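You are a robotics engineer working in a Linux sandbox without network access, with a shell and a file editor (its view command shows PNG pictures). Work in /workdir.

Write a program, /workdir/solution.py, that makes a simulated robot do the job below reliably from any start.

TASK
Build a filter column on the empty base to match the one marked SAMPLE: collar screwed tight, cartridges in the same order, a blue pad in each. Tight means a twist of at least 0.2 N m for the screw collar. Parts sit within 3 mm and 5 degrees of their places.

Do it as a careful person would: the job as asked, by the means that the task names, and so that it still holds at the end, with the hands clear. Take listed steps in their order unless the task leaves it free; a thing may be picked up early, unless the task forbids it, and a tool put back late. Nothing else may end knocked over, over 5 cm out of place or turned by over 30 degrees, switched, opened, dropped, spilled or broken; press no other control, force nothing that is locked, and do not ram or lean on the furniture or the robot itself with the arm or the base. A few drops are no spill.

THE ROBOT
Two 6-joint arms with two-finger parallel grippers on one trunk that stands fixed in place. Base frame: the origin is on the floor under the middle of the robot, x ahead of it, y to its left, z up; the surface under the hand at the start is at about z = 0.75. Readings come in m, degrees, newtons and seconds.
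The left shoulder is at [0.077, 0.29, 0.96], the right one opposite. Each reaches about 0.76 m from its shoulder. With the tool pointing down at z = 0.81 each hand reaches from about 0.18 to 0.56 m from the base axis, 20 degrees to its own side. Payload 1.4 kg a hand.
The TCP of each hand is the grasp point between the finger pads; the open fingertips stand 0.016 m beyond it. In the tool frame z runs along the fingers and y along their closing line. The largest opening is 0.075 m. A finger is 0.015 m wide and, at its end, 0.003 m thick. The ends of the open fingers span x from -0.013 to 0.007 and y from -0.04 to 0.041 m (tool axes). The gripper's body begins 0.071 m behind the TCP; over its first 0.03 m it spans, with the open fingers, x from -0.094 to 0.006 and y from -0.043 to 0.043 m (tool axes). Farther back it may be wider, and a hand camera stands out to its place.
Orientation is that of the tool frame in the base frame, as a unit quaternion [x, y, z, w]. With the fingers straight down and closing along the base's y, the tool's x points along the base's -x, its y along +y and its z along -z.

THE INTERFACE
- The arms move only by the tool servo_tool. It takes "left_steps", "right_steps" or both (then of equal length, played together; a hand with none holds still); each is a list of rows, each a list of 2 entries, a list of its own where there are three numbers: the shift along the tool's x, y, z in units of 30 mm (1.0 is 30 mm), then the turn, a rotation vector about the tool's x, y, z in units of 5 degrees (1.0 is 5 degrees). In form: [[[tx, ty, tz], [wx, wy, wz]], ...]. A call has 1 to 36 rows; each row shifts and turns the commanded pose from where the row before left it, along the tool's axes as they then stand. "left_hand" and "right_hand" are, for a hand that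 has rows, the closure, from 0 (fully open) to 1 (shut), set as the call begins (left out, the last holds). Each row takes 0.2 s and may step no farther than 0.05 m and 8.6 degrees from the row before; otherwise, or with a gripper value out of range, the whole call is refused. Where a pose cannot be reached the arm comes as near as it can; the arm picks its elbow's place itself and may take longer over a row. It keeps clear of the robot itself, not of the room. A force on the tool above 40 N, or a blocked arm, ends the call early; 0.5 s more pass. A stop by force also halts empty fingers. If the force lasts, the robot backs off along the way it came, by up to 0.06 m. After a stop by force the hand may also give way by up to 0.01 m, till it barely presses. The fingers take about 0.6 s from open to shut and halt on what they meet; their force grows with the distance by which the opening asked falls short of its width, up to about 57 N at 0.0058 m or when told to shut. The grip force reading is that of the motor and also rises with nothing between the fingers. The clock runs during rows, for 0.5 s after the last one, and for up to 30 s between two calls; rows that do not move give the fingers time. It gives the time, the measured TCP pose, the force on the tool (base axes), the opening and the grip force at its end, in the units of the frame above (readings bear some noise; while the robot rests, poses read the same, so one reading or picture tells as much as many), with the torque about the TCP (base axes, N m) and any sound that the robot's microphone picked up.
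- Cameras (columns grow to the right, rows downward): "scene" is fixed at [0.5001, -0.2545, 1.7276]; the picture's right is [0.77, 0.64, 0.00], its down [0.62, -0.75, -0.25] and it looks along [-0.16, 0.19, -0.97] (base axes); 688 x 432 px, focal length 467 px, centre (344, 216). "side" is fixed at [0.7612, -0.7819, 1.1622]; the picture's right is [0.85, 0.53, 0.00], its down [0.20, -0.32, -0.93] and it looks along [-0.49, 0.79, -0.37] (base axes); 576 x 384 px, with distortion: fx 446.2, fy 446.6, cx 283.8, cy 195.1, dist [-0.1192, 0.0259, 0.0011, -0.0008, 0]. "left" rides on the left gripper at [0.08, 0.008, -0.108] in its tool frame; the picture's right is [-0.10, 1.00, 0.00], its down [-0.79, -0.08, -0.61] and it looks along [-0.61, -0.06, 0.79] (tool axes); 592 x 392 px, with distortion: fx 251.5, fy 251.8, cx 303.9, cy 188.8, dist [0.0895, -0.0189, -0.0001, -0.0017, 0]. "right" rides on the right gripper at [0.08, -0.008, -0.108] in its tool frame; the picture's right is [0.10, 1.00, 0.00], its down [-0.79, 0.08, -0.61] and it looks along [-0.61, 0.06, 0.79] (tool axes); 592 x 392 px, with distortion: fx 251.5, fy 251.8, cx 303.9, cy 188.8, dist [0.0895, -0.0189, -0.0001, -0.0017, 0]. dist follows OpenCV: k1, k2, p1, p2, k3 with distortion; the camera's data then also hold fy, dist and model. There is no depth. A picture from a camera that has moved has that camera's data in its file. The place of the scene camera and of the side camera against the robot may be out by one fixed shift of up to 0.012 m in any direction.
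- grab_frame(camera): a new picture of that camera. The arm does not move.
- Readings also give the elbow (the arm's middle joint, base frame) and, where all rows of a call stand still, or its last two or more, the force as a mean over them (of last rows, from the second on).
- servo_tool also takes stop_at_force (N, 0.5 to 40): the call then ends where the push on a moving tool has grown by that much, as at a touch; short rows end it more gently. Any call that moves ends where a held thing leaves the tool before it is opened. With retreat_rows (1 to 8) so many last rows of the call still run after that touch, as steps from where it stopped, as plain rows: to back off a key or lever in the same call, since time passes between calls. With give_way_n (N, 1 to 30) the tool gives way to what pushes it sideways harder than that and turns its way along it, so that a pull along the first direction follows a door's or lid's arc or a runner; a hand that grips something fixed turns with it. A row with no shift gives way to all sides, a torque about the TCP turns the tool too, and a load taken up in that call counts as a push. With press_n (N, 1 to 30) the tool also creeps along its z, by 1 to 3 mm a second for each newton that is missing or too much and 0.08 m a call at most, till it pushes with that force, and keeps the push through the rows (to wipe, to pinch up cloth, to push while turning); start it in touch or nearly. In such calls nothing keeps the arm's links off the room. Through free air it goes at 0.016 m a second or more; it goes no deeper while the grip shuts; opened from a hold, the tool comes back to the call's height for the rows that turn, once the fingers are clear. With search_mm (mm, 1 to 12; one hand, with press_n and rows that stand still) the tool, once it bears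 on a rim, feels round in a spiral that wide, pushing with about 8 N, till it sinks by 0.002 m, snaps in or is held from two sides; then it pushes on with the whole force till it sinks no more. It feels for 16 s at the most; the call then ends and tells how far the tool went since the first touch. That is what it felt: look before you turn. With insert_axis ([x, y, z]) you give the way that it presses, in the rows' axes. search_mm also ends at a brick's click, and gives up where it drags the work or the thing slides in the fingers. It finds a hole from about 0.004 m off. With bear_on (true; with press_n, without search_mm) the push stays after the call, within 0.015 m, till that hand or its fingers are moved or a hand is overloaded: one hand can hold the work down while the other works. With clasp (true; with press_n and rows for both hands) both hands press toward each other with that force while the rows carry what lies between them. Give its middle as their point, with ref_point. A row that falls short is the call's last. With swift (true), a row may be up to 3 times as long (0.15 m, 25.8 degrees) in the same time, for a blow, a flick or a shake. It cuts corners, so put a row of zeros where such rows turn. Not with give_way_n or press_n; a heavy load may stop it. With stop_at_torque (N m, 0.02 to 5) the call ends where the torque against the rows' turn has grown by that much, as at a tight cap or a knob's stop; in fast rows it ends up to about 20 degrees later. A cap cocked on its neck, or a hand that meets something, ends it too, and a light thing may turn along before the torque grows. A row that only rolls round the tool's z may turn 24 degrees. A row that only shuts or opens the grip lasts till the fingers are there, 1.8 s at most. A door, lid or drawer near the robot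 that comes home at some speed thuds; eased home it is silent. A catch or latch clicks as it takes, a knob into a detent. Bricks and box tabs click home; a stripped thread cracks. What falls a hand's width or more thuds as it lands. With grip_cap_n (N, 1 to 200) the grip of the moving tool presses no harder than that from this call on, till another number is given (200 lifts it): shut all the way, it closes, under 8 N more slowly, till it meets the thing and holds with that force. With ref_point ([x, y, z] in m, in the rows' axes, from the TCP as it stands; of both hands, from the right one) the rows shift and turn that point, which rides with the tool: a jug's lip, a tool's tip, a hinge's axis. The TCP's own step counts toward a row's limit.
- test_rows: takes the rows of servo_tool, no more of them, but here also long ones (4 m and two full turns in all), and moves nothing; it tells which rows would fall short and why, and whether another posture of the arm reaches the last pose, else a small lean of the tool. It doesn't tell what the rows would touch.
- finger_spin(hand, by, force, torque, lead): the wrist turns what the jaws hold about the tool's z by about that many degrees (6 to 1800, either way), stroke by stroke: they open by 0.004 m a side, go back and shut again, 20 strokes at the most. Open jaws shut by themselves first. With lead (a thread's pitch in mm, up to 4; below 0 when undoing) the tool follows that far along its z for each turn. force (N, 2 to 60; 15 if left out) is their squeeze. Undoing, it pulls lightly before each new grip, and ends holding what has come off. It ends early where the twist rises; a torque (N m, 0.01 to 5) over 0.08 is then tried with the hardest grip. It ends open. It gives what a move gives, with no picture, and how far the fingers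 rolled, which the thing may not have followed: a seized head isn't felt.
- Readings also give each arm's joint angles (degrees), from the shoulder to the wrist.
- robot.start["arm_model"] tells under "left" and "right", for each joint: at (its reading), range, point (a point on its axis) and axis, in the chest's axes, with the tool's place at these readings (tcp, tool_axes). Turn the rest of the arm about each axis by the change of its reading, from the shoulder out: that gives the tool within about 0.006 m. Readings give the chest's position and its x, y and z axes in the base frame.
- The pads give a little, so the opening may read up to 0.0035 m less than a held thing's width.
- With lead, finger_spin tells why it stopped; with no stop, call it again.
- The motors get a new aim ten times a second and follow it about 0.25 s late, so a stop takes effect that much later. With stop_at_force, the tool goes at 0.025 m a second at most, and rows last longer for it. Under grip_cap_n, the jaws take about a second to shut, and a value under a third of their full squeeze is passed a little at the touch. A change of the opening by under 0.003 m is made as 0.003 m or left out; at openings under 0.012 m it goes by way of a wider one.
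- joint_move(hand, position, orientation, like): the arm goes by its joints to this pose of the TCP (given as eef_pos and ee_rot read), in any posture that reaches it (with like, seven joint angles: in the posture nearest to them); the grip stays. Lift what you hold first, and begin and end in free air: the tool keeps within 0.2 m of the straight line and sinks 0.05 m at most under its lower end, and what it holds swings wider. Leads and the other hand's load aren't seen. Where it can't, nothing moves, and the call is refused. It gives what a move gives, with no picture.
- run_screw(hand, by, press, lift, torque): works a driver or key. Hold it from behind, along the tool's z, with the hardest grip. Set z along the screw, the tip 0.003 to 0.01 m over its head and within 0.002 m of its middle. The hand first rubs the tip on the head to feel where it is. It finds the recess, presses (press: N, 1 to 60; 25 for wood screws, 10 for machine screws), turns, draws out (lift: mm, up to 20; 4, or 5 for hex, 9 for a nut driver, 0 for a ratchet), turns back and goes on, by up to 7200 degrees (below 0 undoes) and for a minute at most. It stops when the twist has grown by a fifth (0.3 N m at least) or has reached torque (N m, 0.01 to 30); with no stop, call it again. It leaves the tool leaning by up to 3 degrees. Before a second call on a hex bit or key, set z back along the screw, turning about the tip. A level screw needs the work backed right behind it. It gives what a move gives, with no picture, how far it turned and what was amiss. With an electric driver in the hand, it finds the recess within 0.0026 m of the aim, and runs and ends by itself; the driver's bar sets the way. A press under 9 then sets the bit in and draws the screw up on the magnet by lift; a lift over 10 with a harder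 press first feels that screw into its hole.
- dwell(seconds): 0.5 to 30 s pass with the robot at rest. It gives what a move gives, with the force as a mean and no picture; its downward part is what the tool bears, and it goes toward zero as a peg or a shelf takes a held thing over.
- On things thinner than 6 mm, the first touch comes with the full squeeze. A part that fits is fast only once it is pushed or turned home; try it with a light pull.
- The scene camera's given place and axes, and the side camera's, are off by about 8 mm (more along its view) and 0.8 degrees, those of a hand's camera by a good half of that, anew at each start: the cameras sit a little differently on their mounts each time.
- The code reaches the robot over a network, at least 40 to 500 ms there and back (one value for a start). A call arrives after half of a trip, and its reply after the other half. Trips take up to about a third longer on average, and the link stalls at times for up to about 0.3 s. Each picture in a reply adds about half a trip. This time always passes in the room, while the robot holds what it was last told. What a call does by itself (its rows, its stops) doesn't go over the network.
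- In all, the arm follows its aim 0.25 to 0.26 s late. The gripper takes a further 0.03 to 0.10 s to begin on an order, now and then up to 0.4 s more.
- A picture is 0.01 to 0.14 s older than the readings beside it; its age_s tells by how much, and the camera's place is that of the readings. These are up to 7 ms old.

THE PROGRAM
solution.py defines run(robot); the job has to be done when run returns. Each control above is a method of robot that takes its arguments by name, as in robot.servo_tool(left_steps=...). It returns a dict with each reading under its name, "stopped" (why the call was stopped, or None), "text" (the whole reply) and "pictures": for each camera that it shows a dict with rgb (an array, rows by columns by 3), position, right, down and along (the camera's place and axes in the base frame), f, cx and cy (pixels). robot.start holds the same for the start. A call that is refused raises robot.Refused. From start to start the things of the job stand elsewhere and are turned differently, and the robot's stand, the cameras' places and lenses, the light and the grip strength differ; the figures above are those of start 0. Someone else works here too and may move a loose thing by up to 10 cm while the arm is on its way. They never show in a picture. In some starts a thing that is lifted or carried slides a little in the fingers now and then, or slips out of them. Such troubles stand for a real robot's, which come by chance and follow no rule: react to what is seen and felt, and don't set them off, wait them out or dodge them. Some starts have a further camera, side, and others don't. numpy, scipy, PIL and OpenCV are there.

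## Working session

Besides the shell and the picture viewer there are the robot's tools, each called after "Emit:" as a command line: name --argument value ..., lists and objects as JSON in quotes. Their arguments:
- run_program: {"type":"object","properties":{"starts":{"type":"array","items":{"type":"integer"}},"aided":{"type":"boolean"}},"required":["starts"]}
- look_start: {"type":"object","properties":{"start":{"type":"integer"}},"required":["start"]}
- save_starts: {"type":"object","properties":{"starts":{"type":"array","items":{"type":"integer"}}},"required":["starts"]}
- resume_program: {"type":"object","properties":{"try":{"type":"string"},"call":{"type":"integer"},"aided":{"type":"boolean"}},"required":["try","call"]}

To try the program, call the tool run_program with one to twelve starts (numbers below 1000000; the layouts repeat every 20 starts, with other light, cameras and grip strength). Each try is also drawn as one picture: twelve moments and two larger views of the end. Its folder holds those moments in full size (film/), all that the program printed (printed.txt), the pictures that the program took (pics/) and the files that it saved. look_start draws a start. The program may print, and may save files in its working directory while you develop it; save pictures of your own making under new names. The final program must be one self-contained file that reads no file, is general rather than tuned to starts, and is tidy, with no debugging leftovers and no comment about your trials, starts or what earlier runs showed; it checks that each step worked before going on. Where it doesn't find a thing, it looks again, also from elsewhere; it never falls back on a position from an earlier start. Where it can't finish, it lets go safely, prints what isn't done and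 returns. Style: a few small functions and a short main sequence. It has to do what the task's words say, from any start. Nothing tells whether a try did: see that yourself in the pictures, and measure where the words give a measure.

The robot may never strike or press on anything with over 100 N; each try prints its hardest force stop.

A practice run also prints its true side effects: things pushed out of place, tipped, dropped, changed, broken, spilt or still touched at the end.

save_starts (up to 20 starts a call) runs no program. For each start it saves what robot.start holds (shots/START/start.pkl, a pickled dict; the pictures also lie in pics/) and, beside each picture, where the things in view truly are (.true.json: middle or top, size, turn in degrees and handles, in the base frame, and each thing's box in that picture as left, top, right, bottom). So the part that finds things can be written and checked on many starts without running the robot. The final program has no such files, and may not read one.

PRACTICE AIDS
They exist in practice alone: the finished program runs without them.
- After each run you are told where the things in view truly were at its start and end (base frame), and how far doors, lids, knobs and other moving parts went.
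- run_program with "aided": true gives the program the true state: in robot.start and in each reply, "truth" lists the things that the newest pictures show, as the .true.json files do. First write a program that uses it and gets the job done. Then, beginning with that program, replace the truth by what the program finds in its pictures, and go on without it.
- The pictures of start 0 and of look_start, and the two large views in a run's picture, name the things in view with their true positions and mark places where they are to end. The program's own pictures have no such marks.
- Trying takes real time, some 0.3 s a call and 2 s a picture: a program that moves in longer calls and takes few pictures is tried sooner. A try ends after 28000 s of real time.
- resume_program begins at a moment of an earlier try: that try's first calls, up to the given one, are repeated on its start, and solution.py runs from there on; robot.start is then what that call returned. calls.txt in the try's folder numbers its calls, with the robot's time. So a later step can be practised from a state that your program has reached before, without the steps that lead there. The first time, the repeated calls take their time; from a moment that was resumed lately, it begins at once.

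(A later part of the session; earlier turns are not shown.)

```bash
        f=ch.detect(kinds,least)
        if len(kinds)==1 and f: ch.blot(f[0])
        out+=f
    return out,ch
if __name__=='__main__':
  S={}
  for s in range(40):
    t0=time.time(); v=View(pickle.load(open(f'shots/{s}/start.pkl','rb'))['pictures']['scene']); v.corners=cloth_corners(v,1.0)
    F,ch=found_in(v); T=[t for t in truth(s%20) if kind_of(t)]; msg=''; used=[]
    for t in T:
        m=[f for f in F if np.linalg.norm(f.position[:2]-t['centre'][:2])<.04 and f.kind.name==kind_of(t)]
        if m: used.append(m[0]); S.setdefault(kind_of(t),[]).append(m[0].score)
        else: msg+=f" miss {t['name']}{t['centre'][:2]}"
    for f in F:
        if f not in used: msg+=f' +{f.kind.name}{f.position[:2]}{f.score:.2f}'
    print(s,'%.1fs'%(time.time()-t0),msg)
  for k in S: print(k,np.percentile(S[k],[0,5,50]))
E
python3 t_find.py
```

```text
0 5.1s  miss screw collar[0.322, -0.116] +column[ 0.52 -0.31]1.11 +column[ 0.63 -0.19]1.02 +column[ 0.41 -0.25]0.92 +column[ 0.72 -0.14]0.90 +column[0.32 0.09]0.84 +column[ 0.38 -0.45]0.73 +column[ 0.54 -0.41]0.73 +column[ 0.32 -0.3 ]0.71 +column[ 0.78 -0.05]0.71 +column[ 0.33 -0.04]0.70 +column[ 0.8  -0.21]0.68 +column[ 0.34 -0.14]0.67 +column[ 0.43 -0.36]0.67 +column[0.92 0.03]0.64 +column[ 0.44 -0.09]0.60 +column[0.69 0.02]0.58 +column[1.02 0.14]0.55 +column[0.93 0.22]0.54 +column[0.33 0.22]0.54 +column[ 1.01 -0.01]0.53 +column[0.58 0.21]0.53 +column[ 0.86 -0.12]0.53 +column[0.84 0.23]0.52 +column[ 0.71 -0.27]0.52 +hopper[ 0.33 -0.13]1.44 +pad[0.59 0.21]0.90 +cartridge[0.83 0.38]0.85 +pad[0.77 0.22]0.75 +cartridge[ 0.26 -0.27]0.71 +cartridge[ 0.61 -0.26]0.63 +cartridge[0.81 0.02]0.59 +cartridge[ 0.86 -0.12]0.56 +cartridge[ 0.26 -0.23]0.56 +pad[0.58 0.32]0.55 +pad[0.59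 0.27]0.54 +cover[ 0.96 -0.03]0.53 +cartridge[ 0.83 -0.16]0.53 +cartridge[ 0.26 -0.36]0.51 +cover[0.8  0.16]0.51 +pad[0.73 0.22]0.50
1 4.4s  miss screw collar[0.342, 0.033] +column[ 0.68 -0.08]0.97 +column[0.35 0.02]0.96 +column[ 0.5  -0.28]0.93 +column[ 0.51 -0.16]0.92 +column[ 0.37 -0.21]0.89 +column[ 0.62 -0.17]0.76 +column[0.49 0.15]0.69 +column[0.71 0.03]0.68 +column[ 0.45 -0.37]0.64 +column[0.83 0.29]0.57 +column[0.96 0.07]0.56 +column[0.44 0.06]0.53 +column[ 0.3 -0.3]0.52 +column[0.55 0.25]0.51 +column[0.82 0.03]0.50 +hopper[0.34 0.03]1.87 +pad[0.59 0.26]0.86 +cartridge[0.9  0.04]0.60 +cartridge[ 0.73 -0.13]0.57 +cover[ 0.69 -0.17]0.55 +hopper[0.75 0.27]0.55 +cover[0.95 0.13]0.55 +hopper[0.59 0.35]0.52
2 4.6s  miss strainer pad[0.457, 0.248] miss dust cover[0.346, -0.177] miss screw collar[0.325, -0.005] +column[ 0.47 -0.37]1.02 +column[ 0.6  -0.48]0.95 +column[ 0.73 -0.18]0.87 +column[ 0.64 -0.25]0.86 +column[ 0.52 -0.28]0.77 +column[ 0.49 -0.51]0.75 +column[ 0.32 -0.42]0.74 +column[ 0.41 -0.55]0.71 +column[ 0.42 -0.01]0.66 +column[ 0.73 -0.06]0.61 +column[0.88 0.25]0.56 +column[ 0.64 -0.1 ]0.56 +column[0.37 0.13]0.56 +column[ 0.84 -0.26]0.54 +column[ 1.08 -0.1 ]0.54 +column[0.93 0.16]0.53 +column[ 0.45 -0.18]0.53 +column[ 0.39 -0.27]0.51 +column[0.37 0.25]0.51 +hopper[ 0.34 -0.03]1.58 +pad[0.61 0.16]0.79 +cartridge[ 0.27 -0.33]0.79 +cartridge[0.86 0.31]0.69 +cover[0.93 0.24]0.68 +cartridge[ 0.27 -0.41]0.65 +cartridge[ 0.26 -0.03]0.64 +hopper[0.77 0.17]0.57 +pad[0.6  0.27]0.56 +cartridge[0.54 0.3 ]0.55 +cartridge[ 0.39 -0.2 ]0.55 +cartridge[ 0.81 -0.12]0.53 +cartridge[ 0.81 -0.19]0.53 +cartridge[0.38 0.32]0.53 +pad[0.6  0.22]0.52
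3 4.8s  miss screw collar[0.442, 0.02] +column[ 0.52 -0.36]1.16 +column[ 0.56 -0.48]1.07 +column[ 0.76 -0.2 ]1.04 +column[ 0.4  -0.42]0.96 +column[ 0.65 -0.23]0.95 +column[ 0.51 -0.57]0.92 +column[0.89 0.22]0.89 +column[ 0.57 -0.27]0.87 +column[ 0.54 -0.01]0.80 +column[ 0.46 -0.22]0.80 +column[ 0.8  -0.07]0.73 +column[ 0.65 -0.34]0.70 +column[1.   0.25]0.70 +column[ 0.39 -0.57]0.68 +column[ 0.37 -0.28]0.67 +column[ 0.44 -0.11]0.67 +column[0.38 0.1 ]0.65 +column[0.58 0.23]0.64 +column[1.05 0.04]0.62 +column[ 0.73 -0.3 ]0.58 +column[0.47 0.05]0.56 +column[ 0.69 -0.07]0.56 +column[0.42 0.2 ]0.54 +column[0.98 0.11]0.53 +column[0.74 0.08]0.53 +column[ 1.08 -0.06]0.51 +hopper[0.45 0.  ]1.59 +pad[0.65 0.17]0.80 +cartridge[ 0.86 -0.03]0.70 +cover[1.01 0.09]0.66 +pad[0.64 0.28]0.65 +cartridge[ 0.31 -0.27]0.63 +cartridge[ 0.73 -0.31]0.63 +cartridge[1.01 0.27]0.60 +hopper[0.81 0.18]0.59 +cartridge[ 0.93 -0.07]0.56 +cartridge[ 0.32 -0.07]0.56 +cartridge[ 0.82 -0.16]0.55 +pad[0.81 0.3 ]0.52
4 5.2s  miss screw collar[0.403, -0.092] +column[ 0.53 -0.33]0.94 +column[ 0.55 -0.23]0.90 +column[ 0.41 -0.33]0.81 +column[1.08 0.21]0.79 +column[ 0.57 -0.42]0.79 +column[ 0.78 -0.14]0.77 +column[ 0.47 -0.42]0.71 +column[0.42 0.11]0.70 +column[ 0.75 -0.03]0.64 +column[ 0.47 -0.15]0.62 +column[0.51 0.05]0.62 +column[ 0.67 -0.14]0.60 +column[1.   0.28]0.59 +column[0.76 0.13]0.59 +column[ 0.64 -0.3 ]0.59 +column[0.87 0.35]0.56 +column[ 0.39 -0.08]0.55 +column[ 0.35 -0.42]0.55 +column[0.65 0.04]0.54 +column[ 0.33 -0.19]0.52 +column[ 0.41 -0.54]0.51 +hopper[ 0.4  -0.09]1.40 +pad[0.63 0.28]0.88 +cartridge[ 0.62 -0.26]0.73 +cover[ 0.82 -0.05]0.67 +cartridge[0.31 0.07]0.67 +hopper[0.79 0.32]0.64 +cover[ 0.79 -0.  ]0.62 +cartridge[ 0.8 -0.2]0.62 +cartridge[ 0.29 -0.25]0.61 +cover[0.79 0.13]0.59 +cartridge[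 0.28 -0.08]0.54 +cartridge[ 0.65 -0.2 ]0.52
5 4.2s  miss screw collar[0.366, 0.047] +sample[ 0.59 -0.24]0.60 +column[ 0.52 -0.31]1.23 +column[ 0.71 -0.14]0.89 +column[ 0.4  -0.31]0.80 +column[ 0.74 -0.24]0.79 +column[ 0.48 -0.41]0.77 +column[ 0.51 -0.19]0.76 +column[ 0.37 -0.41]0.68 +column[0.77 0.  ]0.64 +column[ 0.8 -0.1]0.63 +column[0.89 0.27]0.62 +column[0.44 0.3 ]0.61 +column[ 0.6  -0.14]0.61 +column[0.42 0.19]0.53 +column[0.75 0.14]0.52 +column[0.38 0.03]0.52 +column[ 0.4  -0.16]0.51 +column[ 0.63 -0.31]0.51 +hopper[0.38 0.03]1.47 +pad[0.65 0.22]0.82 +cartridge[ 0.63 -0.31]0.65 +cover[ 0.83 -0.13]0.60 +cartridge[ 0.64 -0.26]0.60 +cartridge[ 0.71 -0.25]0.60 +cartridge[0.96 0.01]0.59 +cartridge[0.58 0.36]0.57 +cartridge[1.03 0.04]0.57 +pad[0.82 0.35]0.52 +hopper[0.81 0.24]0.52 +pad[0.64 0.34]0.50 +pad[0.64 0.29]0.50
6 6.0s  miss screw collar[0.455, 0.061] +sample[ 0.65 -0.29]0.83 +column[ 0.59 -0.25]1.10 +column[ 0.65 -0.13]1.05 +column[ 0.64 -0.37]0.96 +column[ 0.53 -0.37]0.95 +column[ 0.76 -0.1 ]0.94 +column[ 0.45 -0.41]0.87 +column[ 0.4  -0.23]0.86 +column[ 0.54 -0.16]0.83 +column[0.46 0.04]0.80 +column[0.56 0.08]0.73 +column[ 0.37 -0.37]0.71 +column[ 0.46 -0.09]0.70 +column[ 0.68 -0.02]0.68 +column[ 0.49 -0.27]0.67 +column[0.96 0.21]0.66 +column[ 0.83 -0.  ]0.64 +column[1.09 0.17]0.63 +column[0.58 0.32]0.62 +column[ 0.85 -0.14]0.61 +column[0.91 0.35]0.61 +column[ 0.37 -0.13]0.58 +column[0.71 0.08]0.58 +column[0.36 0.32]0.55 +column[0.39 0.22]0.54 +column[ 0.64 -0.55]0.53 +column[ 0.56 -0.47]0.53 +column[ 0.73 -0.2 ]0.53 +column[ 1.09 -0.04]0.52 +column[ 0.36 -0.52]0.51 +column[1.06 0.31]0.50 +hopper[0.46 0.05]1.49 +cartridge[0.89 0.42]0.93 +cover[ 0.55 -0.05]0.90 +pad[0.65 0.26]0.89 +cartridge[0.41 0.4 ]0.73 +hopper[0.8 0.3]0.67 +cartridge[0.52 0.4 ]0.66 +cartridge[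 0.31 -0.14]0.61 +cover[1.04 0.14]0.58 +cartridge[ 0.66 -0.21]0.57 +cartridge[ 0.85 -0.07]0.55 +cover[1.07 0.19]0.54 +cartridge[0.96 0.01]0.54 +cartridge[ 0.74 -0.21]0.52
7 4.2s  miss screw collar[0.396, -0.137] +sample[ 0.55 -0.19]0.56 +column[ 0.76 -0.23]1.34 +column[ 0.62 -0.12]1.19 +column[ 0.64 -0.31]1.03 +column[ 0.71 -0.08]1.00 +column[ 0.51 -0.27]0.97 +column[ 0.58 -0.4 ]0.87 +column[ 0.54 -0.02]0.86 +column[ 0.63 -0.53]0.82 +column[ 0.43 -0.19]0.79 +column[ 0.42 -0.4 ]0.77 +column[ 0.34 -0.24]0.69 +column[ 0.41 -0.03]0.63 +column[0.77 0.02]0.61 +column[ 0.73 -0.36]0.59 +column[0.39 0.07]0.56 +column[ 0.39 -0.53]0.56 +hopper[ 0.4  -0.16]1.58 +pad[0.65 0.09]0.93 +cartridge[0.31 0.14]0.71 +cartridge[ 0.3  -0.27]0.71 +cover[ 0.52 -0.15]0.66 +cartridge[ 0.62 -0.38]0.64 +cartridge[ 0.3  -0.23]0.63 +cartridge[ 0.7  -0.37]0.58 +cartridge[0.62 0.26]0.56 +pad[0.64 0.19]0.55 +cartridge[0.31 0.04]0.54 +cartridge[ 0.3 -0.4]0.53
8 5.5s  miss screw collar[0.424, -0.064] +column[ 0.54 -0.48]1.08 +column[ 0.56 -0.35]0.95 +column[ 0.56 -0.65]0.90 +column[ 0.44 -0.09]0.83 +column[ 0.64 -0.45]0.82 +column[ 1.03 -0.23]0.81 +column[ 0.91 -0.14]0.79 +column[ 0.42 -0.51]0.79 +column[ 0.74 -0.26]0.75 +column[ 0.62 -0.26]0.72 +column[ 0.68 -0.17]0.70 +column[0.98 0.1 ]0.68 +column[ 0.46 -0.41]0.68 +column[ 1.06 -0.06]0.65 +column[ 0.49 -0.22]0.65 +column[0.87 0.  ]0.63 +column[ 0.85 -0.26]0.62 +column[ 0.6  -0.02]0.60 +column[0.37 0.21]0.59 +column[ 0.37 -0.87]0.57 +column[ 0.37 -0.36]0.57 +column[ 0.44 -0.77]0.57 +column[0.75 0.05]0.56 +column[ 0.64 -0.6 ]0.55 +column[ 0.36 -0.64]0.55 +column[ 0.35 -0.12]0.53 +column[0.45 0.13]0.52 +column[ 0.72 -0.06]0.51 +column[0.99 0.21]0.51 +hopper[ 0.43 -0.09]1.77 +cartridge[ 1.03 -0.23]1.41 +cartridge[ 0.97 -0.13]0.96 +pad[0.83 0.15]0.96 +pad[0.65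 0.15]0.91 +cartridge[ 0.3  -0.31]0.79 +cartridge[ 0.74 -0.2 ]0.77 +cartridge[ 0.31 -0.48]0.74 +cartridge[0.57 0.31]0.73 +cartridge[0.31 0.17]0.71 +cartridge[ 0.38 -0.16]0.65 +cartridge[0.91 0.15]0.59 +cartridge[ 0.31 -0.35]0.58 +cartridge[ 0.87 -0.17]0.57 +pad[0.64 0.26]0.56 +cartridge[ 0.81 -0.01]0.55 +cartridge[0.47 0.3 ]0.54 +pad[0.82 0.28]0.54 +cartridge[0.31 0.12]0.54 +cartridge[1.02 0.24]0.54 +cartridge[ 0.77 -0.1 ]0.54 +cartridge[0.4  0.31]0.51 +cover[0.93 0.03]0.51 +cover[ 1.01 -0.11]0.50
9 4.2s  miss screw collar[0.38, -0.001] +column[ 0.6 -0.1]0.84 +column[ 0.47 -0.34]0.80 +column[0.52 0.05]0.71 +column[ 0.36 -0.19]0.66 +column[ 0.48 -0.22]0.66 +column[ 0.36 -0.31]0.63 +column[0.37 0.  ]0.59 +column[ 0.49 -0.54]0.59 +column[0.64 0.  ]0.58 +column[ 0.38 -0.42]0.51 +column[ 0.28 -0.14]0.51 +column[0.39 0.17]0.50 +hopper[ 0.38 -0.  ]1.58 +pad[0.58 0.17]0.82 +cartridge[ 0.23 -0.27]0.77 +cartridge[ 0.7  -0.04]0.66 +cartridge[ 0.23 -0.31]0.66 +cartridge[0.46 0.32]0.65 +cartridge[0.72 0.04]0.61 +cartridge[ 0.25 -0.02]0.61 +cartridge[ 0.23 -0.05]0.61 +cartridge[ 0.25 -0.09]0.52 +cartridge[ 0.24 -0.2 ]0.51 +cover[0.25 0.07]0.50
10 4.2s  miss screw collar[0.366, 0.089] +column[ 0.5  -0.25]1.33 +column[ 0.61 -0.13]1.10 +column[ 0.69 -0.08]0.98 +column[ 0.49 -0.37]0.91 +column[ 0.6  -0.25]0.91 +column[ 0.39 -0.16]0.84 +column[ 0.77 -0.15]0.82 +column[ 0.77 -0.01]0.78 +column[ 0.5 -0.1]0.77 +column[ 0.35 -0.3 ]0.70 +column[0.36 0.08]0.67 +column[ 0.61 -0.01]0.62 +column[0.5  0.11]0.61 +column[ 0.38 -0.46]0.60 +column[0.59 0.26]0.58 +column[0.95 0.06]0.53 +column[ 0.86 -0.04]0.52 +column[0.72 0.11]0.52 +column[ 0.3  -0.21]0.51 +hopper[0.36 0.08]1.67 +pad[0.63 0.27]0.88 +cartridge[0.36 0.44]0.72 +cartridge[ 0.83 -0.06]0.69 +cartridge[ 0.64 -0.19]0.66 +cartridge[ 0.3  -0.26]0.66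 +cartridge[ 0.29 -0.21]0.66 +cartridge[0.6  0.44]0.62 +pad[0.62 0.34]0.56 +pad[0.8  0.29]0.52 +cartridge[ 0.69 -0.19]0.52
11 6.4s  miss screw collar[0.386, -0.021] +column[0.58 0.29]0.95 +column[ 0.58 -0.4 ]0.81 +column[0.36 0.27]0.77 +column[ 0.58 -0.51]0.74 +column[ 0.47 -0.48]0.73 +column[0.46 0.18]0.73 +column[0.68 0.09]0.70 +column[ 1.01 -0.12]0.70 +column[ 0.42 -0.39]0.67 +column[ 0.84 -0.09]0.67 +column[0.35 0.09]0.66 +column[ 0.7  -0.19]0.66 +column[0.52 0.06]0.65 +column[ 0.92 -0.16]0.65 +column[ 0.62 -0.09]0.63 +column[ 0.58 -0.3 ]0.63 +column[ 0.7  -0.04]0.59 +column[ 0.39 -0.  ]0.59 +column[ 0.35 -0.63]0.58 +column[ 0.4  -0.25]0.58 +column[ 0.95 -0.03]0.58 +column[0.91 0.27]0.58 +column[ 1.05 -0.21]0.58 +column[0.9  0.08]0.55 +column[0.99 0.16]0.55 +column[ 0.55 -0.62]0.54 +column[ 0.4  -0.13]0.54 +column[ 0.48 -0.3 ]0.52 +column[1.07 0.09]0.51 +hopper[ 0.39 -0.01]1.53 +pad[0.64 0.28]0.88 +cartridge[0.48 0.34]0.75 +pad[0.65 0.16]0.74 +cover[ 0.97 -0.1 ]0.73 +cartridge[ 0.39 -0.47]0.73 +pad[0.82 0.17]0.69 +cartridge[ 0.85 -0.28]0.63 +cartridge[0.4  0.34]0.61 +cartridge[ 0.33 -0.35]0.61 +cartridge[0.32 0.01]0.60 +cartridge[0.8  0.01]0.60 +cover[0.9  0.07]0.55 +pad[0.64 0.24]0.54 +cartridge[ 0.3  -0.28]0.51
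12 6.2s  miss granite cartridge[0.449, -0.16] miss screw collar[0.381, 0.052] +column[ 0.57 -0.26]1.06 +column[ 0.62 -0.36]1.05 +column[ 0.66 -0.04]1.02 +column[ 0.41 -0.23]0.97 +column[ 0.49 -0.37]0.94 +column[ 0.71 -0.16]0.93 +column[ 0.5  -0.16]0.87 +column[ 0.77 -0.01]0.82 +column[ 0.45 -0.06]0.79 +column[0.47 0.13]0.76 +column[0.89 0.02]0.74 +column[0.95 0.22]0.73 +column[1.08 0.15]0.67 +column[ 0.38 -0.4 ]0.63 +column[ 0.35 -0.11]0.62 +column[ 1.09 -0.02]0.62 +column[ 0.8  -0.11]0.61 +column[0.53 0.  ]0.61 +column[0.87 0.29]0.59 +column[0.37 0.05]0.59 +column[0.72 0.11]0.59 +column[0.59 0.25]0.54 +column[ 0.54 -0.46]0.54 +column[ 0.4  -0.53]0.53 +hopper[0.37 0.05]1.37 +cartridge[ 0.94 -0.01]1.05 +cover[ 0.43 -0.16]0.96 +pad[0.63 0.27]0.90 +pad[0.81 0.28]0.75 +cover[1.02 0.12]0.68 +cartridge[ 0.61 -0.26]0.63 +cartridge[0.86 0.09]0.61 +cartridge[0.39 0.42]0.61 +cartridge[ 0.3  -0.14]0.60 +cartridge[1.01 0.02]0.60 +cover[0.88 0.23]0.59 +cartridge[ 0.83 -0.09]0.58 +cartridge[ 0.29 -0.1 ]0.57 +cartridge[0.29 0.07]0.55 +cartridge[0.51 0.42]0.54 +cartridge[0.31 0.19]0.54 +pad[0.62 0.39]0.52 +cartridge[ 0.29 -0.25]0.51 +pad[0.62 0.34]0.50
13 6.8s  miss screw collar[0.475, -0.049] +sample[ 0.63 -0.45]0.68 +sample[0.88 0.12]0.54 +column[ 0.58 -0.45]1.14 +column[ 0.67 -0.29]1.09 +column[ 0.44 -0.55]1.03 +column[ 0.53 -0.3 ]1.01 +column[ 0.57 -0.6 ]0.91 +column[ 0.42 -0.45]0.89 +column[ 0.37 -0.24]0.89 +column[ 0.75 -0.24]0.80 +column[ 0.33 -0.49]0.78 +column[ 0.87 -0.24]0.70 +column[ 0.47 -0.06]0.67 +column[ 0.57 -0.71]0.65 +column[ 0.78 -0.14]0.62 +column[ 0.35 -0.66]0.61 +column[ 0.62 -0.11]0.58 +column[ 0.85 -0.07]0.57 +column[ 0.95 -0.02]0.56 +column[0.77 0.01]0.55 +column[ 0.7  -0.07]0.55 +column[0.99 0.14]0.53 +column[0.89 0.17]0.52 +column[ 0.46 -0.72]0.52 +column[ 0.82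 -0.35]0.51 +column[ 0.38 -0.12]0.51 +hopper[ 0.47 -0.05]1.61 +cartridge[0.88 0.28]0.95 +pad[0.64 0.12]0.85 +pad[0.82 0.13]0.83 +cartridge[ 0.31 -0.48]0.71 +cartridge[ 0.86 -0.07]0.69 +cartridge[ 0.3  -0.06]0.67 +cartridge[0.56 0.29]0.61 +pad[0.63 0.24]0.60 +pad[0.81 0.25]0.58 +cartridge[ 0.72 -0.36]0.56 +cartridge[ 0.3  -0.44]0.55 +cartridge[ 0.9  -0.16]0.54 +cartridge[ 0.89 -0.05]0.52
14 5.0s  miss dust cover[0.527, -0.182] miss screw collar[0.448, 0.012] +sample[ 0.52 -0.16]0.96 +sample[ 0.64 -0.21]0.66 +column[0.53 0.32]1.06 +column[ 0.66 -0.07]0.87 +column[ 0.55 -0.25]0.84 +column[ 0.41 -0.17]0.81 +column[0.75 0.  ]0.74 +column[0.44 0.02]0.67 +column[ 0.77 -0.1 ]0.62 +column[ 0.43 -0.33]0.60 +column[0.84 0.05]0.56 +column[ 0.53 -0.08]0.56 +column[ 0.33 -0.13]0.51 +column[0.56 0.2 ]0.51 +column[ 0.35 -0.29]0.51 +hopper[0.44 0.03]1.50 +cover[0.54 0.46]1.00 +pad[0.64 0.34]0.88 +pad[0.82 0.34]0.72 +cartridge[ 0.29 -0.23]0.63 +cartridge[ 0.29 -0.19]0.63 +cartridge[0.29 0.09]0.62 +pad[0.63 0.41]0.55 +cartridge[0.53 0.37]0.53 +pad[0.63 0.45]0.52
15 5.8s  miss quartz cartridge[0.53, -0.238] miss granite cartridge[0.555, -0.437] miss screw collar[0.442, -0.033] +sample[ 0.42 -0.35]0.55 +column[ 0.63 -0.37]1.16 +column[ 0.54 -0.53]1.07 +column[ 0.52 -0.31]1.03 +column[ 0.4  -0.49]1.03 +column[ 0.69 -0.25]1.01 +column[ 0.49 -0.13]0.92 +column[ 0.41 -0.34]0.85 +column[ 0.44 -0.05]0.82 +column[ 0.78 -0.2 ]0.82 +column[ 0.98 -0.18]0.81 +column[ 0.62 -0.66]0.77 +column[ 1.   -0.09]0.74 +column[ 0.4 -0.6]0.74 +column[ 0.68 -0.52]0.73 +column[ 0.83 -0.29]0.72 +column[ 0.89 -0.14]0.72 +column[1.03 0.02]0.64 +column[1.03 0.2 ]0.61 +column[ 0.55 -0.02]0.59 +column[ 0.77 -0.09]0.59 +column[0.81 0.  ]0.58 +column[0.62 0.2 ]0.56 +column[1.08 0.11]0.56 +column[ 0.7  -0.01]0.56 +column[ 0.39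 -0.2 ]0.51 +hopper[ 0.44 -0.05]1.64 +cover[ 0.52 -0.24]1.17 +cover[ 0.55 -0.44]1.01 +cartridge[1.05 0.2 ]0.92 +cartridge[ 1.01 -0.16]0.89 +pad[0.69 0.11]0.87 +cover[ 0.67 -0.19]0.71 +hopper[0.85 0.12]0.67 +cartridge[ 0.92 -0.07]0.64 +cartridge[ 0.76 -0.36]0.64 +cartridge[ 0.69 -0.36]0.61 +cover[ 1.01 -0.29]0.58 +cartridge[ 1.   -0.22]0.56 +cover[0.91 0.27]0.53 +cartridge[ 0.36 -0.49]0.53 +cartridge[ 0.6 -0.2]0.51
< truncated lines 17-26 >
...4.3s  miss strainer pad[0.366, 0.13] miss screw collar[0.366, 0.047] +sample[ 0.52 -0.07]0.64 +column[ 0.65 -0.08]0.90 +column[ 0.76 -0.02]0.88 +column[ 0.67 -0.21]0.82 +column[ 0.85 -0.13]0.80 +column[ 0.64 -0.42]0.80 +column[0.38 0.04]0.77 +column[0.6 0. ]0.75 +column[ 0.4 -0.1]0.73 +column[ 0.59 -0.33]0.71 +column[ 0.51 -0.19]0.65 +column[0.68 0.05]0.63 +column[ 0.43 -0.23]0.60 +column[ 0.31 -0.3 ]0.55 +column[ 0.64 -0.52]0.54 +column[0.44 0.18]0.53 +column[ 0.76 -0.17]0.51 +column[ 0.39 -0.72]0.50 +column[ 0.32 -0.16]0.50 +hopper[0.37 0.03]1.58 +pad[0.64 0.21]0.85 +cartridge[ 0.32 -0.3 ]0.55 +pad[0.64 0.28]0.54
26 6.4s  miss granite cartridge[0.527, -0.153] miss screw collar[0.455, 0.061] +column[ 0.46 -0.35]1.05 +column[ 0.59 -0.25]1.01 +column[ 0.97 -0.14]0.84 +column[ 0.51 -0.47]0.82 +column[ 0.79 -0.14]0.80 +column[ 0.49 -0.19]0.79 +column[ 0.56 -0.56]0.78 +column[ 0.62 -0.38]0.77 +column[ 0.65 -0.16]0.75 +column[ 0.37 -0.19]0.72 +column[0.56 0.29]0.70 +column[0.57 0.09]0.68 +column[ 0.36 -0.46]0.68 +column[0.47 0.05]0.67 +column[0.9  0.32]0.65 +column[ 0.71 -0.04]0.64 +column[ 0.92 -0.05]0.61 +column[ 0.42 -0.61]0.60 +column[0.77 0.05]0.59 +column[1.   0.36]0.54 +column[ 1.08 -0.03]0.52 +column[0.75 0.18]0.51 +column[0.39 0.23]0.50 +column[ 0.46 -0.08]0.50 +hopper[0.46 0.05]1.40 +cartridge[ 1.03 -0.11]1.00 +cover[ 0.54 -0.15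]0.99 +cartridge[ 0.64 -0.26]0.94 +pad[0.65 0.27]0.82 +cartridge[ 0.3  -0.27]0.73 +cartridge[ 0.92 -0.05]0.64 +cover[ 0.87 -0.01]0.63 +cover[ 1.01 -0.02]0.62 +cartridge[ 0.63 -0.4 ]0.61 +cartridge[ 0.63 -0.32]0.59 +pad[0.83 0.41]0.58 +hopper[0.82 0.29]0.58 +cover[0.97 0.39]0.55 +cartridge[ 0.32 -0.09]0.55 +cartridge[ 0.31 -0.33]0.55 +pad[0.65 0.39]0.52
27 5.7s  miss screw collar[0.396, -0.137] +sample[ 0.46 -0.38]0.54 +column[ 0.58 -0.47]1.23 +column[ 0.54 -0.38]1.00 +column[ 0.68 -0.31]0.98 +column[ 0.54 -0.02]0.83 +column[ 0.58 -0.65]0.76 +column[ 0.37 -0.36]0.74 +column[ 0.5  -0.52]0.73 +column[ 0.91 -0.27]0.71 +column[ 0.43 -0.26]0.67 +column[ 0.36 -0.53]0.67 +column[ 0.99 -0.06]0.63 +column[ 0.77 -0.26]0.63 +column[ 0.97 -0.18]0.61 +column[ 0.42 -0.44]0.59 +column[ 0.36 -0.65]0.59 +column[ 0.86 -0.18]0.59 +column[ 0.44 -0.61]0.58 +column[ 0.76 -0.12]0.54 +column[ 0.65 -0.18]0.53 +column[ 0.78 -0.01]0.53 +column[0.46 0.1 ]0.53 +column[0.42 0.19]0.52 +column[ 0.4  -0.05]0.51 +column[1.02 0.14]0.51 +pad[ 1.09 -0.05]1.33 +cartridge[ 0.54 -0.16]1.09 +pad[0.65 0.1 ]0.99 +cartridge[0.88 0.25]0.89 +cartridge[0.52 0.26]0.65 +cartridge[ 0.87 -0.09]0.62 +cartridge[ 0.31 -0.33]0.61 +cartridge[ 0.31 -0.51]0.61 +cartridge[ 0.66 -0.38]0.59 +cartridge[ 1.03 -0.27]0.57 +cartridge[ 0.97 -0.21]0.50
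28 4.6s  miss screw collar[0.424, -0.064] +column[ 0.58 -0.27]1.03 +column[ 0.67 -0.1 ]0.96 +column[ 0.55 -0.52]0.78 +column[ 0.43 -0.28]0.75 +column[ 0.31 -0.22]0.74 +column[ 0.81 -0.06]0.72 +column[ 0.44 -0.07]0.71 +column[ 0.55 -0.37]0.68 +column[ 0.32 -0.03]0.68 +column[ 0.43 -0.41]0.63 +column[ 0.57 -0.63]0.63 +column[ 0.34 -0.46]0.61 +column[0.67 0.02]0.60 +column[ 0.43 -0.19]0.59 +column[0.4  0.17]0.56 +column[ 0.65 -0.79]0.56 +column[ 0.52 -0.03]0.55 +column[0.8  0.05]0.53 +column[ 0.41 -0.57]0.51 +hopper[ 0.43 -0.07]1.67 +pad[0.65 0.17]0.87 +cartridge[ 0.8  -0.06]0.76 +cartridge[ 0.32 -0.04]0.71 +cartridge[ 0.32 -0.23]0.70 +cartridge[0.79 0.02]0.69 +cartridge[ 0.3  -0.14]0.67 +cartridge[ 0.74 -0.75]0.66 +cartridge[ 0.3  -0.08]0.64 +cartridge[ 0.3  -0.18]0.62 +cartridge[ 0.31 -0.27]0.59 +hopper[0.65 0.26]0.53 +cartridge[0.32 0.02]0.53 +cartridge[ 0.32 -0.32]0.52 +cover[0.8  0.06]0.51 +cartridge[ 0.31 -0.36]0.50
29 4.8s  miss carbon cartridge[0.38, -0.309] miss screw collar[0.38, -0.001] +sample[ 0.53 -0.1 ]0.70 +sample[ 0.49 -0.2 ]0.60 +column[ 0.68 -0.13]1.24 +column[ 0.79 -0.1 ]1.20 +column[ 0.66 -0.03]1.12 +column[ 0.54 -0.21]1.12 +column[ 0.65 -0.23]0.99 +column[ 0.37 -0.18]0.96 +column[ 0.46 -0.28]0.96 +column[0.38 0.01]0.86 +column[0.72 0.07]0.78 +column[ 0.4  -0.88]0.76 +column[0.53 0.05]0.73 +column[ 0.26 -0.15]0.72 +column[ 0.53 -0.36]0.69 +column[ 0.42 -0.5 ]0.68 +column[ 0.79 -0.25]0.67 +column[ 0.44 -0.78]0.66 +column[0.45 0.27]0.63 +column[ 0.34 -0.46]0.62 +column[ 0.58 -0.49]0.62 +column[ 0.33 -0.75]0.58 +column[0.33 0.21]0.57 +column[ 0.57 -0.77]0.57 +column[ 0.6  -0.66]0.56 +column[0.29 0.05]0.55 +column[0.41 0.1 ]0.54 +column[ 0.42 -0.62]0.54 +column[ 0.3  -0.62]0.52 +hopper[0.38 0.  ]1.72 +pad[0.59 0.17]0.80 +cover[ 0.68 -0.26]0.78 +cartridge[ 0.25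 -0.1 ]0.62 +cartridge[ 0.6  -0.29]0.60 +cartridge[ 0.58 -0.4 ]0.59 +cartridge[0.55 0.34]0.59 +cartridge[0.27 0.13]0.58 +cartridge[ 0.65 -0.3 ]0.58 +cartridge[ 0.26 -0.19]0.57 +pad[0.58 0.28]0.57 +cartridge[ 0.58 -0.35]0.55 +cover[0.72 0.07]0.54 +cartridge[ 0.26 -0.24]0.54 +cartridge[0.38 0.34]0.54 +cartridge[ 0.39 -0.41]0.53 +pad[0.59 0.24]0.53 +cartridge[0.27 0.19]0.53
30 3.6s  miss granite cartridge[0.47, -0.301] miss screw collar[0.366, 0.089] +column[ 0.53 -0.28]0.88 +column[ 0.75 -0.13]0.74 +column[ 0.59 -0.14]0.71 +column[ 0.67 -0.23]0.64 +column[0.54 0.08]0.61 +column[0.4  0.05]0.61 +column[ 0.38 -0.39]0.61 +column[0.58 0.32]0.59 +column[ 0.52 -0.4 ]0.56 +column[ 0.39 -0.27]0.55 +column[0.49 0.16]0.52 +hopper[0.39 0.05]1.49 +cover[ 0.49 -0.33]1.07 +pad[0.66 0.25]0.81 +cartridge[ 0.32 -0.26]0.62 +cartridge[0.32 0.19]0.58 +cartridge[ 0.78 -0.02]0.52
31 5.2s  miss dust cover[0.395, -0.271] miss screw collar[0.386, -0.021] +column[0.55 0.04]1.11 +column[ 0.49 -0.05]0.96 +column[ 0.82 -0.17]0.88 +column[ 0.51 -0.25]0.82 +column[ 0.69 -0.07]0.79 +column[ 0.82 -0.06]0.77 +column[0.77 0.1 ]0.76 +column[0.67 0.04]0.74 +column[ 0.73 -0.25]0.74 +column[ 0.96 -0.13]0.72 +column[ 0.43 -0.15]0.72 +column[ 0.36 -0.27]0.71 +column[ 0.77 -0.88]0.68 +column[ 0.66 -0.48]0.66 +column[ 0.51 -0.4 ]0.61 +column[ 0.61 -0.31]0.60 +column[ 0.9  -0.32]0.59 +column[0.47 0.12]0.59 +column[0.35 0.06]0.58 +column[0.59 0.26]0.56 +column[ 0.55 -0.85]0.56 +column[0.47 0.26]0.55 +column[ 0.34 -0.1 ]0.54 +column[ 0.5  -0.52]0.51 +hopper[ 0.42 -0.03]1.41 +pad[0.67 0.16]1.02 +cartridge[ 0.82 -0.  ]0.81 +cartridge[ 0.34 -0.16]0.80 +cover[ 0.74 -0.77]0.75 +cartridge[ 0.36 -0.21]0.72 +cartridge[ 0.8  -0.76]0.65 +cartridge[ 0.87 -0.26]0.64 +cartridge[ 0.88 -0.03]0.62 +pad[0.73 0.16]0.61 +pad[0.66 0.27]0.58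 +cartridge[0.57 0.33]0.55 +cartridge[0.52 0.33]0.55 +cartridge[ 0.37 -0.33]0.53
32 6.9s  miss screw collar[0.381, 0.052] +column[ 0.57 -0.28]1.06 +column[ 0.74 -0.08]1.05 +column[ 0.43 -0.24]1.02 +column[ 0.64 -0.37]1.00 +column[ 0.5  -0.37]0.99 +column[ 0.47 -0.06]0.92 +column[1.09 0.25]0.86 +column[0.8  0.02]0.80 +column[ 0.47 -0.48]0.79 +column[ 0.39 -0.34]0.78 +column[ 1.07 -0.03]0.74 +column[0.47 0.08]0.73 +column[0.72 0.06]0.71 +column[ 0.52 -0.16]0.71 +column[ 0.77 -0.17]0.70 +column[ 0.34 -0.13]0.69 +column[1.04 0.1 ]0.67 +column[0.91 0.3 ]0.66 +column[ 0.67 -0.2 ]0.66 +column[ 0.63 -0.49]0.65 +column[0.32 0.02]0.62 +column[0.55 0.01]0.62 +column[1.   0.33]0.58 +column[0.99 0.23]0.57 +column[0.84 0.13]0.57 +column[0.36 0.14]0.56 +column[0.92 0.02]0.56 +column[ 0.38 -0.53]0.54 +column[0.4  0.28]0.53 +column[ 0.46 -0.6 ]0.53 +column[0.62 0.26]0.52 +hopper[0.39 0.06]1.36 +cartridge[ 0.63 -0.31]0.92 +pad[0.66 0.28]0.90 +pad[0.84 0.29]0.79 +cartridge[ 0.31 -0.2 ]0.77 +cartridge[ 0.66 -0.19]0.73 +cartridge[ 0.73 -0.21]0.69 +cartridge[ 0.63 -0.26]0.67 +cartridge[0.87 0.08]0.67 +cover[1.03 0.2 ]0.65 +cartridge[0.52 0.43]0.61 +cartridge[0.4  0.45]0.60 +cartridge[ 0.63 -0.22]0.60 +cartridge[ 0.94 -0.01]0.59 +cover[1.   0.12]0.59 +cover[1.02 0.01]0.58 +cartridge[ 0.31 -0.78]0.58 +pad[0.65 0.4 ]0.55 +cartridge[ 0.3  -0.12]0.55 +cartridge[1.05 0.25]0.54 +cartridge[0.57 0.45]0.54 +cartridge[ 0.86 -0.04]0.54 +cartridge[ 0.29 -0.08]0.53 +pad[0.65 0.35]0.53 +cartridge[ 0.32 -0.27]0.53 +cartridge[0.9 0.1]0.51 +cartridge[0.31 0.02]0.50
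33 6.6s  miss filling hopper[0.533, -0.3] miss screw collar[0.475, -0.049] +sample[ 0.63 -0.44]0.54 +column[ 0.53 -0.31]1.22 +column[ 0.55 -0.53]1.21 +column[ 0.36 -0.43]1.00 +column[ 0.64 -0.25]0.99 +column[ 0.58 -0.4 ]0.95 +column[ 0.44 -0.5 ]0.91 +column[ 0.93 -0.13]0.84 +column[ 0.9  -0.26]0.83 +column[ 0.73 -0.3 ]0.82 +column[ 0.36 -0.6 ]0.80 +column[ 0.48 -0.07]0.79 +column[ 0.65 -0.73]0.77 +column[ 0.98 -0.02]0.76 +column[ 0.85 -0.17]0.70 +column[ 0.43 -0.21]0.69 +column[ 0.63 -0.61]0.69 +column[ 0.49 -0.62]0.66 +column[1.09 0.04]0.64 +column[ 0.42 -0.31]0.63 +column[ 0.87 -0.77]0.63 +column[ 0.62 -0.12]0.63 +column[1.   0.09]0.63 +column[0.98 0.2 ]0.60 +column[ 0.35 -0.75]0.57 +column[ 0.54 -0.71]0.55 +column[ 0.77 -0.04]0.54 +column[ 0.37 -0.13]0.54 +column[0.38 0.19]0.54 +column[ 0.65 -0.02]0.54 +column[ 0.35 -0.03]0.51 +hopper[ 0.47 -0.07]1.47 +pad[0.64 0.11]0.96 +cover[ 0.54 -0.17]0.82 +cartridge[ 0.87 -0.07]0.72 +pad[0.82 0.12]0.67 +cartridge[ 0.35 -0.19]0.66 +cartridge[ 0.65 -0.37]0.65 +cartridge[ 0.31 -0.34]0.64 +cartridge[ 0.31 -0.38]0.63 +cartridge[0.33 0.09]0.59 +cartridge[ 0.93 -0.81]0.59 +cartridge[ 0.3  -0.47]0.58 +cartridge[ 0.75 -0.37]0.57 +cartridge[ 0.3  -0.07]0.56 +cartridge[0.37 0.28]0.56 +cartridge[ 0.93 -0.28]0.55 +cartridge[ 1.01 -0.84]0.52 +pad[0.64 0.22]0.52 +cover[0.88 0.27]0.51 +cartridge[ 0.39 -0.28]0.50 +cartridge[0.41 0.25]0.50
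34 4.2s  miss screw collar[0.448, 0.012] +column[ 0.77 -0.11]1.06 +column[ 0.69 -0.01]1.03 +column[ 0.58 -0.12]0.96 +column[0.8  0.02]0.87 +column[ 0.57 -0.27]0.84 +column[ 0.46 -0.16]0.71 +column[ 0.47 -0.  ]0.62 +column[ 0.32 -0.17]0.56 +column[0.75 0.11]0.52 +column[0.58 0.17]0.52 +column[ 0.43 -0.35]0.50 +column[ 0.37 -0.26]0.50 +hopper[ 0.46 -0.  ]1.68 +pad[0.66 0.3 ]0.80 +cartridge[ 0.3  -0.18]0.74 +cartridge[ 0.31 -0.24]0.55 +pad[0.65 0.4 ]0.53 +cartridge[0.45 0.47]0.50
35 5.7s  miss quartz cartridge[0.53, -0.238] miss screw collar[0.442, -0.033] +sample[ 0.92 -0.29]0.52 +column[ 0.64 -0.42]1.22 +column[ 0.56 -0.52]1.08 +column[ 0.42 -0.51]1.00 +column[ 0.53 -0.62]0.99 +column[ 0.69 -0.51]0.95 +column[ 0.78 -0.28]0.91 +column[ 0.53 -0.33]0.87 +column[ 0.45 -0.37]0.81 +column[ 0.95 -0.25]0.75 +column[ 0.87 -0.2 ]0.73 +column[ 0.73 -0.19]0.73 +column[1.03 0.19]0.71 +column[0.62 0.18]0.69 +column[0.93 0.17]0.66 +column[ 0.62 -0.25]0.66 +column[ 0.43 -0.21]0.64 +column[ 0.49 -0.12]0.63 +column[ 0.43 -0.01]0.62 +column[ 0.42 -0.65]0.58 +column[ 0.88 -0.05]0.57 +column[ 0.81 -0.12]0.56 +column[0.73 0.06]0.54 +hopper[ 0.45 -0.04]1.45 +cover[ 0.53 -0.23]1.04 +pad[0.69 0.13]0.92 +cover[ 0.64 -0.15]0.75 +cover[1.   0.21]0.74 +cartridge[ 0.86 -0.35]0.73 +cartridge[ 0.61 -0.19]0.68 +cover[ 0.91 -0.18]0.65 +cartridge[ 0.68 -0.51]0.65 +cartridge[1.05 0.22]0.63 +cartridge[0.53 0.28]0.55 +cover[0.82 0.02]0.53 +cover[ 1.02 -0.24]0.53 +cartridge[0.37 0.07]0.53 +cartridge[ 0.37 -0.08]0.52 +cartridge[ 0.37 -0.45]0.52 +pad[0.86 0.26]0.51 +pad[0.68 0.24]0.50 +cartridge[1.08 0.  ]0.50
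36 4.6s  miss screw collar[0.374, -0.034] +sample[ 0.51 -0.14]0.66 +column[ 0.7  -0.12]1.16 +column[ 0.67 -0.31]1.03 +column[ 0.89 -0.13]1.00 +column[ 0.59 -0.09]0.94 +column[0.71 0.  ]0.94 +column[ 0.45 -0.25]0.93 +column[ 0.4  -0.13]0.89 +column[ 0.75 -0.21]0.89 +column[ 0.63 -0.52]0.87 +column[ 0.87 -0.24]0.86 +column[ 0.58 -0.42]0.83 +column[ 0.56 -0.25]0.81 +column[ 0.42 -0.38]0.80 +column[ 0.5  -0.34]0.75 +column[ 0.45 -0.04]0.67 +column[0.88 0.12]0.66 +column[ 0.65 -0.78]0.65 +column[0.32 0.07]0.61 +column[0.44 0.06]0.59 +column[0.6  0.09]0.58 +column[ 0.34 -0.22]0.56 +column[ 0.44 -0.56]0.54 +column[ 0.46 -0.79]0.54 +column[ 0.35 -0.68]0.53 +column[ 0.68 -0.88]0.53 +column[ 0.82 -0.03]0.51 +hopper[ 0.38 -0.04]1.55 +pad[0.64 0.11]0.97 +pad[0.82 0.12]0.89 +cartridge[ 0.7  -0.35]0.68 +cartridge[0.3  0.08]0.67 +pad[0.63 0.22]0.62 +cartridge[0.44 0.28]0.61 +cartridge[ 0.86 -0.07]0.61 +cartridge[0.61 0.27]0.60 +cover[0.85 0.05]0.59 +pad[0.64 0.18]0.58 +pad[0.76 0.11]0.58 +cartridge[0.3  0.02]0.57 +cartridge[ 0.65 -0.35]0.55 +cartridge[ 0.62 -0.42]0.54 +cartridge[ 0.72 -0.8 ]0.52 +cartridge[ 0.31 -0.24]0.52 +cartridge[ 0.79 -0.05]0.51
37 4.6s  miss screw collar[0.529, 0.041] +column[ 0.67 -0.12]0.88 +column[ 0.72 -0.21]0.87 +column[ 0.64 -0.26]0.87 +column[ 0.53 -0.26]0.82 +column[0.62 0.06]0.79 +column[ 0.79 -0.09]0.77 +column[ 0.58 -0.17]0.73 +column[0.79 0.03]0.72 +column[ 0.55 -0.39]0.70 +column[ 0.69 -0.41]0.69 +column[ 0.88 -0.04]0.69 +column[ 0.43 -0.05]0.67 +column[ 0.99 -0.01]0.66 +column[ 0.39 -0.27]0.63 +column[ 0.44 -0.18]0.62 +column[ 0.91 -0.17]0.62 +column[1.05 0.08]0.61 +column[ 0.83 -0.21]0.58 +column[ 1.02 -0.2 ]0.55 +column[ 0.33 -0.09]0.55 +column[0.51 0.31]0.51 +column[ 0.42 -0.38]0.51 +column[0.7  0.01]0.50 +hopper[0.53 0.04]1.64 +pad[0.7  0.22]0.79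 +cartridge[ 1.02 -0.05]0.75 +cartridge[ 0.36 -0.26]0.73 +cartridge[ 0.36 -0.16]0.61 +cartridge[0.91 0.03]0.61 +cartridge[0.36 0.13]0.59 +cartridge[ 0.36 -0.32]0.58 +cartridge[ 0.36 -0.22]0.57
38 4.0s  miss screw collar[0.381, -0.237] +sample[ 0.54 -0.08]0.65 +column[ 0.59 -0.25]1.14 +column[ 0.74 -0.05]0.89 +column[ 0.63 -0.47]0.81 +column[0.6  0.05]0.76 +column[ 0.41 -0.08]0.75 +column[ 0.58 -0.37]0.74 +column[ 0.7  -0.22]0.73 +column[ 0.79 -0.18]0.72 +column[ 0.62 -0.05]0.69 +column[ 0.45 -0.2 ]0.68 +column[0.72 0.05]0.62 +column[0.42 0.19]0.54 +column[ 0.37 -0.33]0.52 +column[0.46 0.01]0.52 +column[0.83 0.01]0.50 +column[ 0.51 -0.29]0.50 +pad[0.65 0.16]0.90 +pad[0.83 0.17]0.86 +pad[ 0.39 -0.22]0.74 +cartridge[0.53 0.34]0.69 +cartridge[0.44 0.33]0.63 +pad[0.64 0.26]0.60 +cartridge[0.31 0.1 ]0.60 +pad[0.65 0.23]0.55 +pad[0.77 0.16]0.54 +cartridge[0.48 0.32]0.53
39 6.2s  miss quartz cartridge[0.417, -0.385] miss strainer pad[0.343, 0.09] miss strainer pad[0.438, 0.073] miss granite cartridge[0.355, -0.216] miss strainer pad[0.38, 0.192] miss filling hopper[0.447, -0.012] miss dust cover[0.349, -0.121] miss screw collar[0.342, -0.018] miss sample column[0.489, 0.174] +sample[0.45 0.19]1.51 +column[ 0.55 -0.21]0.82 +column[ 0.94 -0.2 ]0.81 +column[ 0.45 -0.49]0.79 +column[ 0.43 -0.26]0.69 +column[ 0.89 -0.05]0.66 +column[ 0.43 -0.38]0.64 +column[ 0.82 -0.21]0.64 +column[ 0.47 -0.62]0.63 +column[ 0.41 -0.  ]0.61 +column[ 0.71 -0.23]0.57 +column[ 0.34 -0.46]0.56 +column[ 0.22 -0.02]0.56 +column[ 0.22 -0.33]0.55 +column[ 0.32 -0.03]0.54 +column[ 0.33 -0.13]0.51 +column[ 0.54 -0.45]0.50 +pad[0.34 0.21]1.92 +pad[0.3  0.11]1.78 +pad[0.4  0.09]1.71 +cover[ 0.31 -0.11]1.65 +hopper[0.41 0.  ]1.64 +hopper[ 0.31 -0.01]1.53 +cartridge[ 0.94 -0.2 ]1.42 +cartridge[ 0.38 -0.38]0.99 +cartridge[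 0.31 -0.21]0.85 +pad[0.56 0.18]0.72 +cartridge[ 0.23 -0.06]0.72 +cartridge[ 0.22 -0.33]0.69 +cartridge[ 0.21 -0.23]0.68 +cartridge[ 0.88 -0.11]0.68 +cartridge[ 0.21 -0.18]0.66 +cartridge[ 0.22 -0.42]0.61 +cartridge[ 0.73 -0.14]0.61 +cartridge[ 0.21 -0.1 ]0.59 +cartridge[ 0.21 -0.38]0.56 +cartridge[ 0.22 -0.29]0.55 +cartridge[0.33 0.35]0.55 +cartridge[ 0.67 -0.3 ]0.54 +cartridge[ 0.21 -0.02]0.51
column [0.78 0.96 1.25]
cartridge [0.55 0.74 1.09]
pad [0.84 1.66 2.01]
hopper [1.07 1.37 1.66]
cover [0.84 1.15 1.56]
sample [0.66 1.2  1.54]
collar [1.49 1.49 1.49]
```

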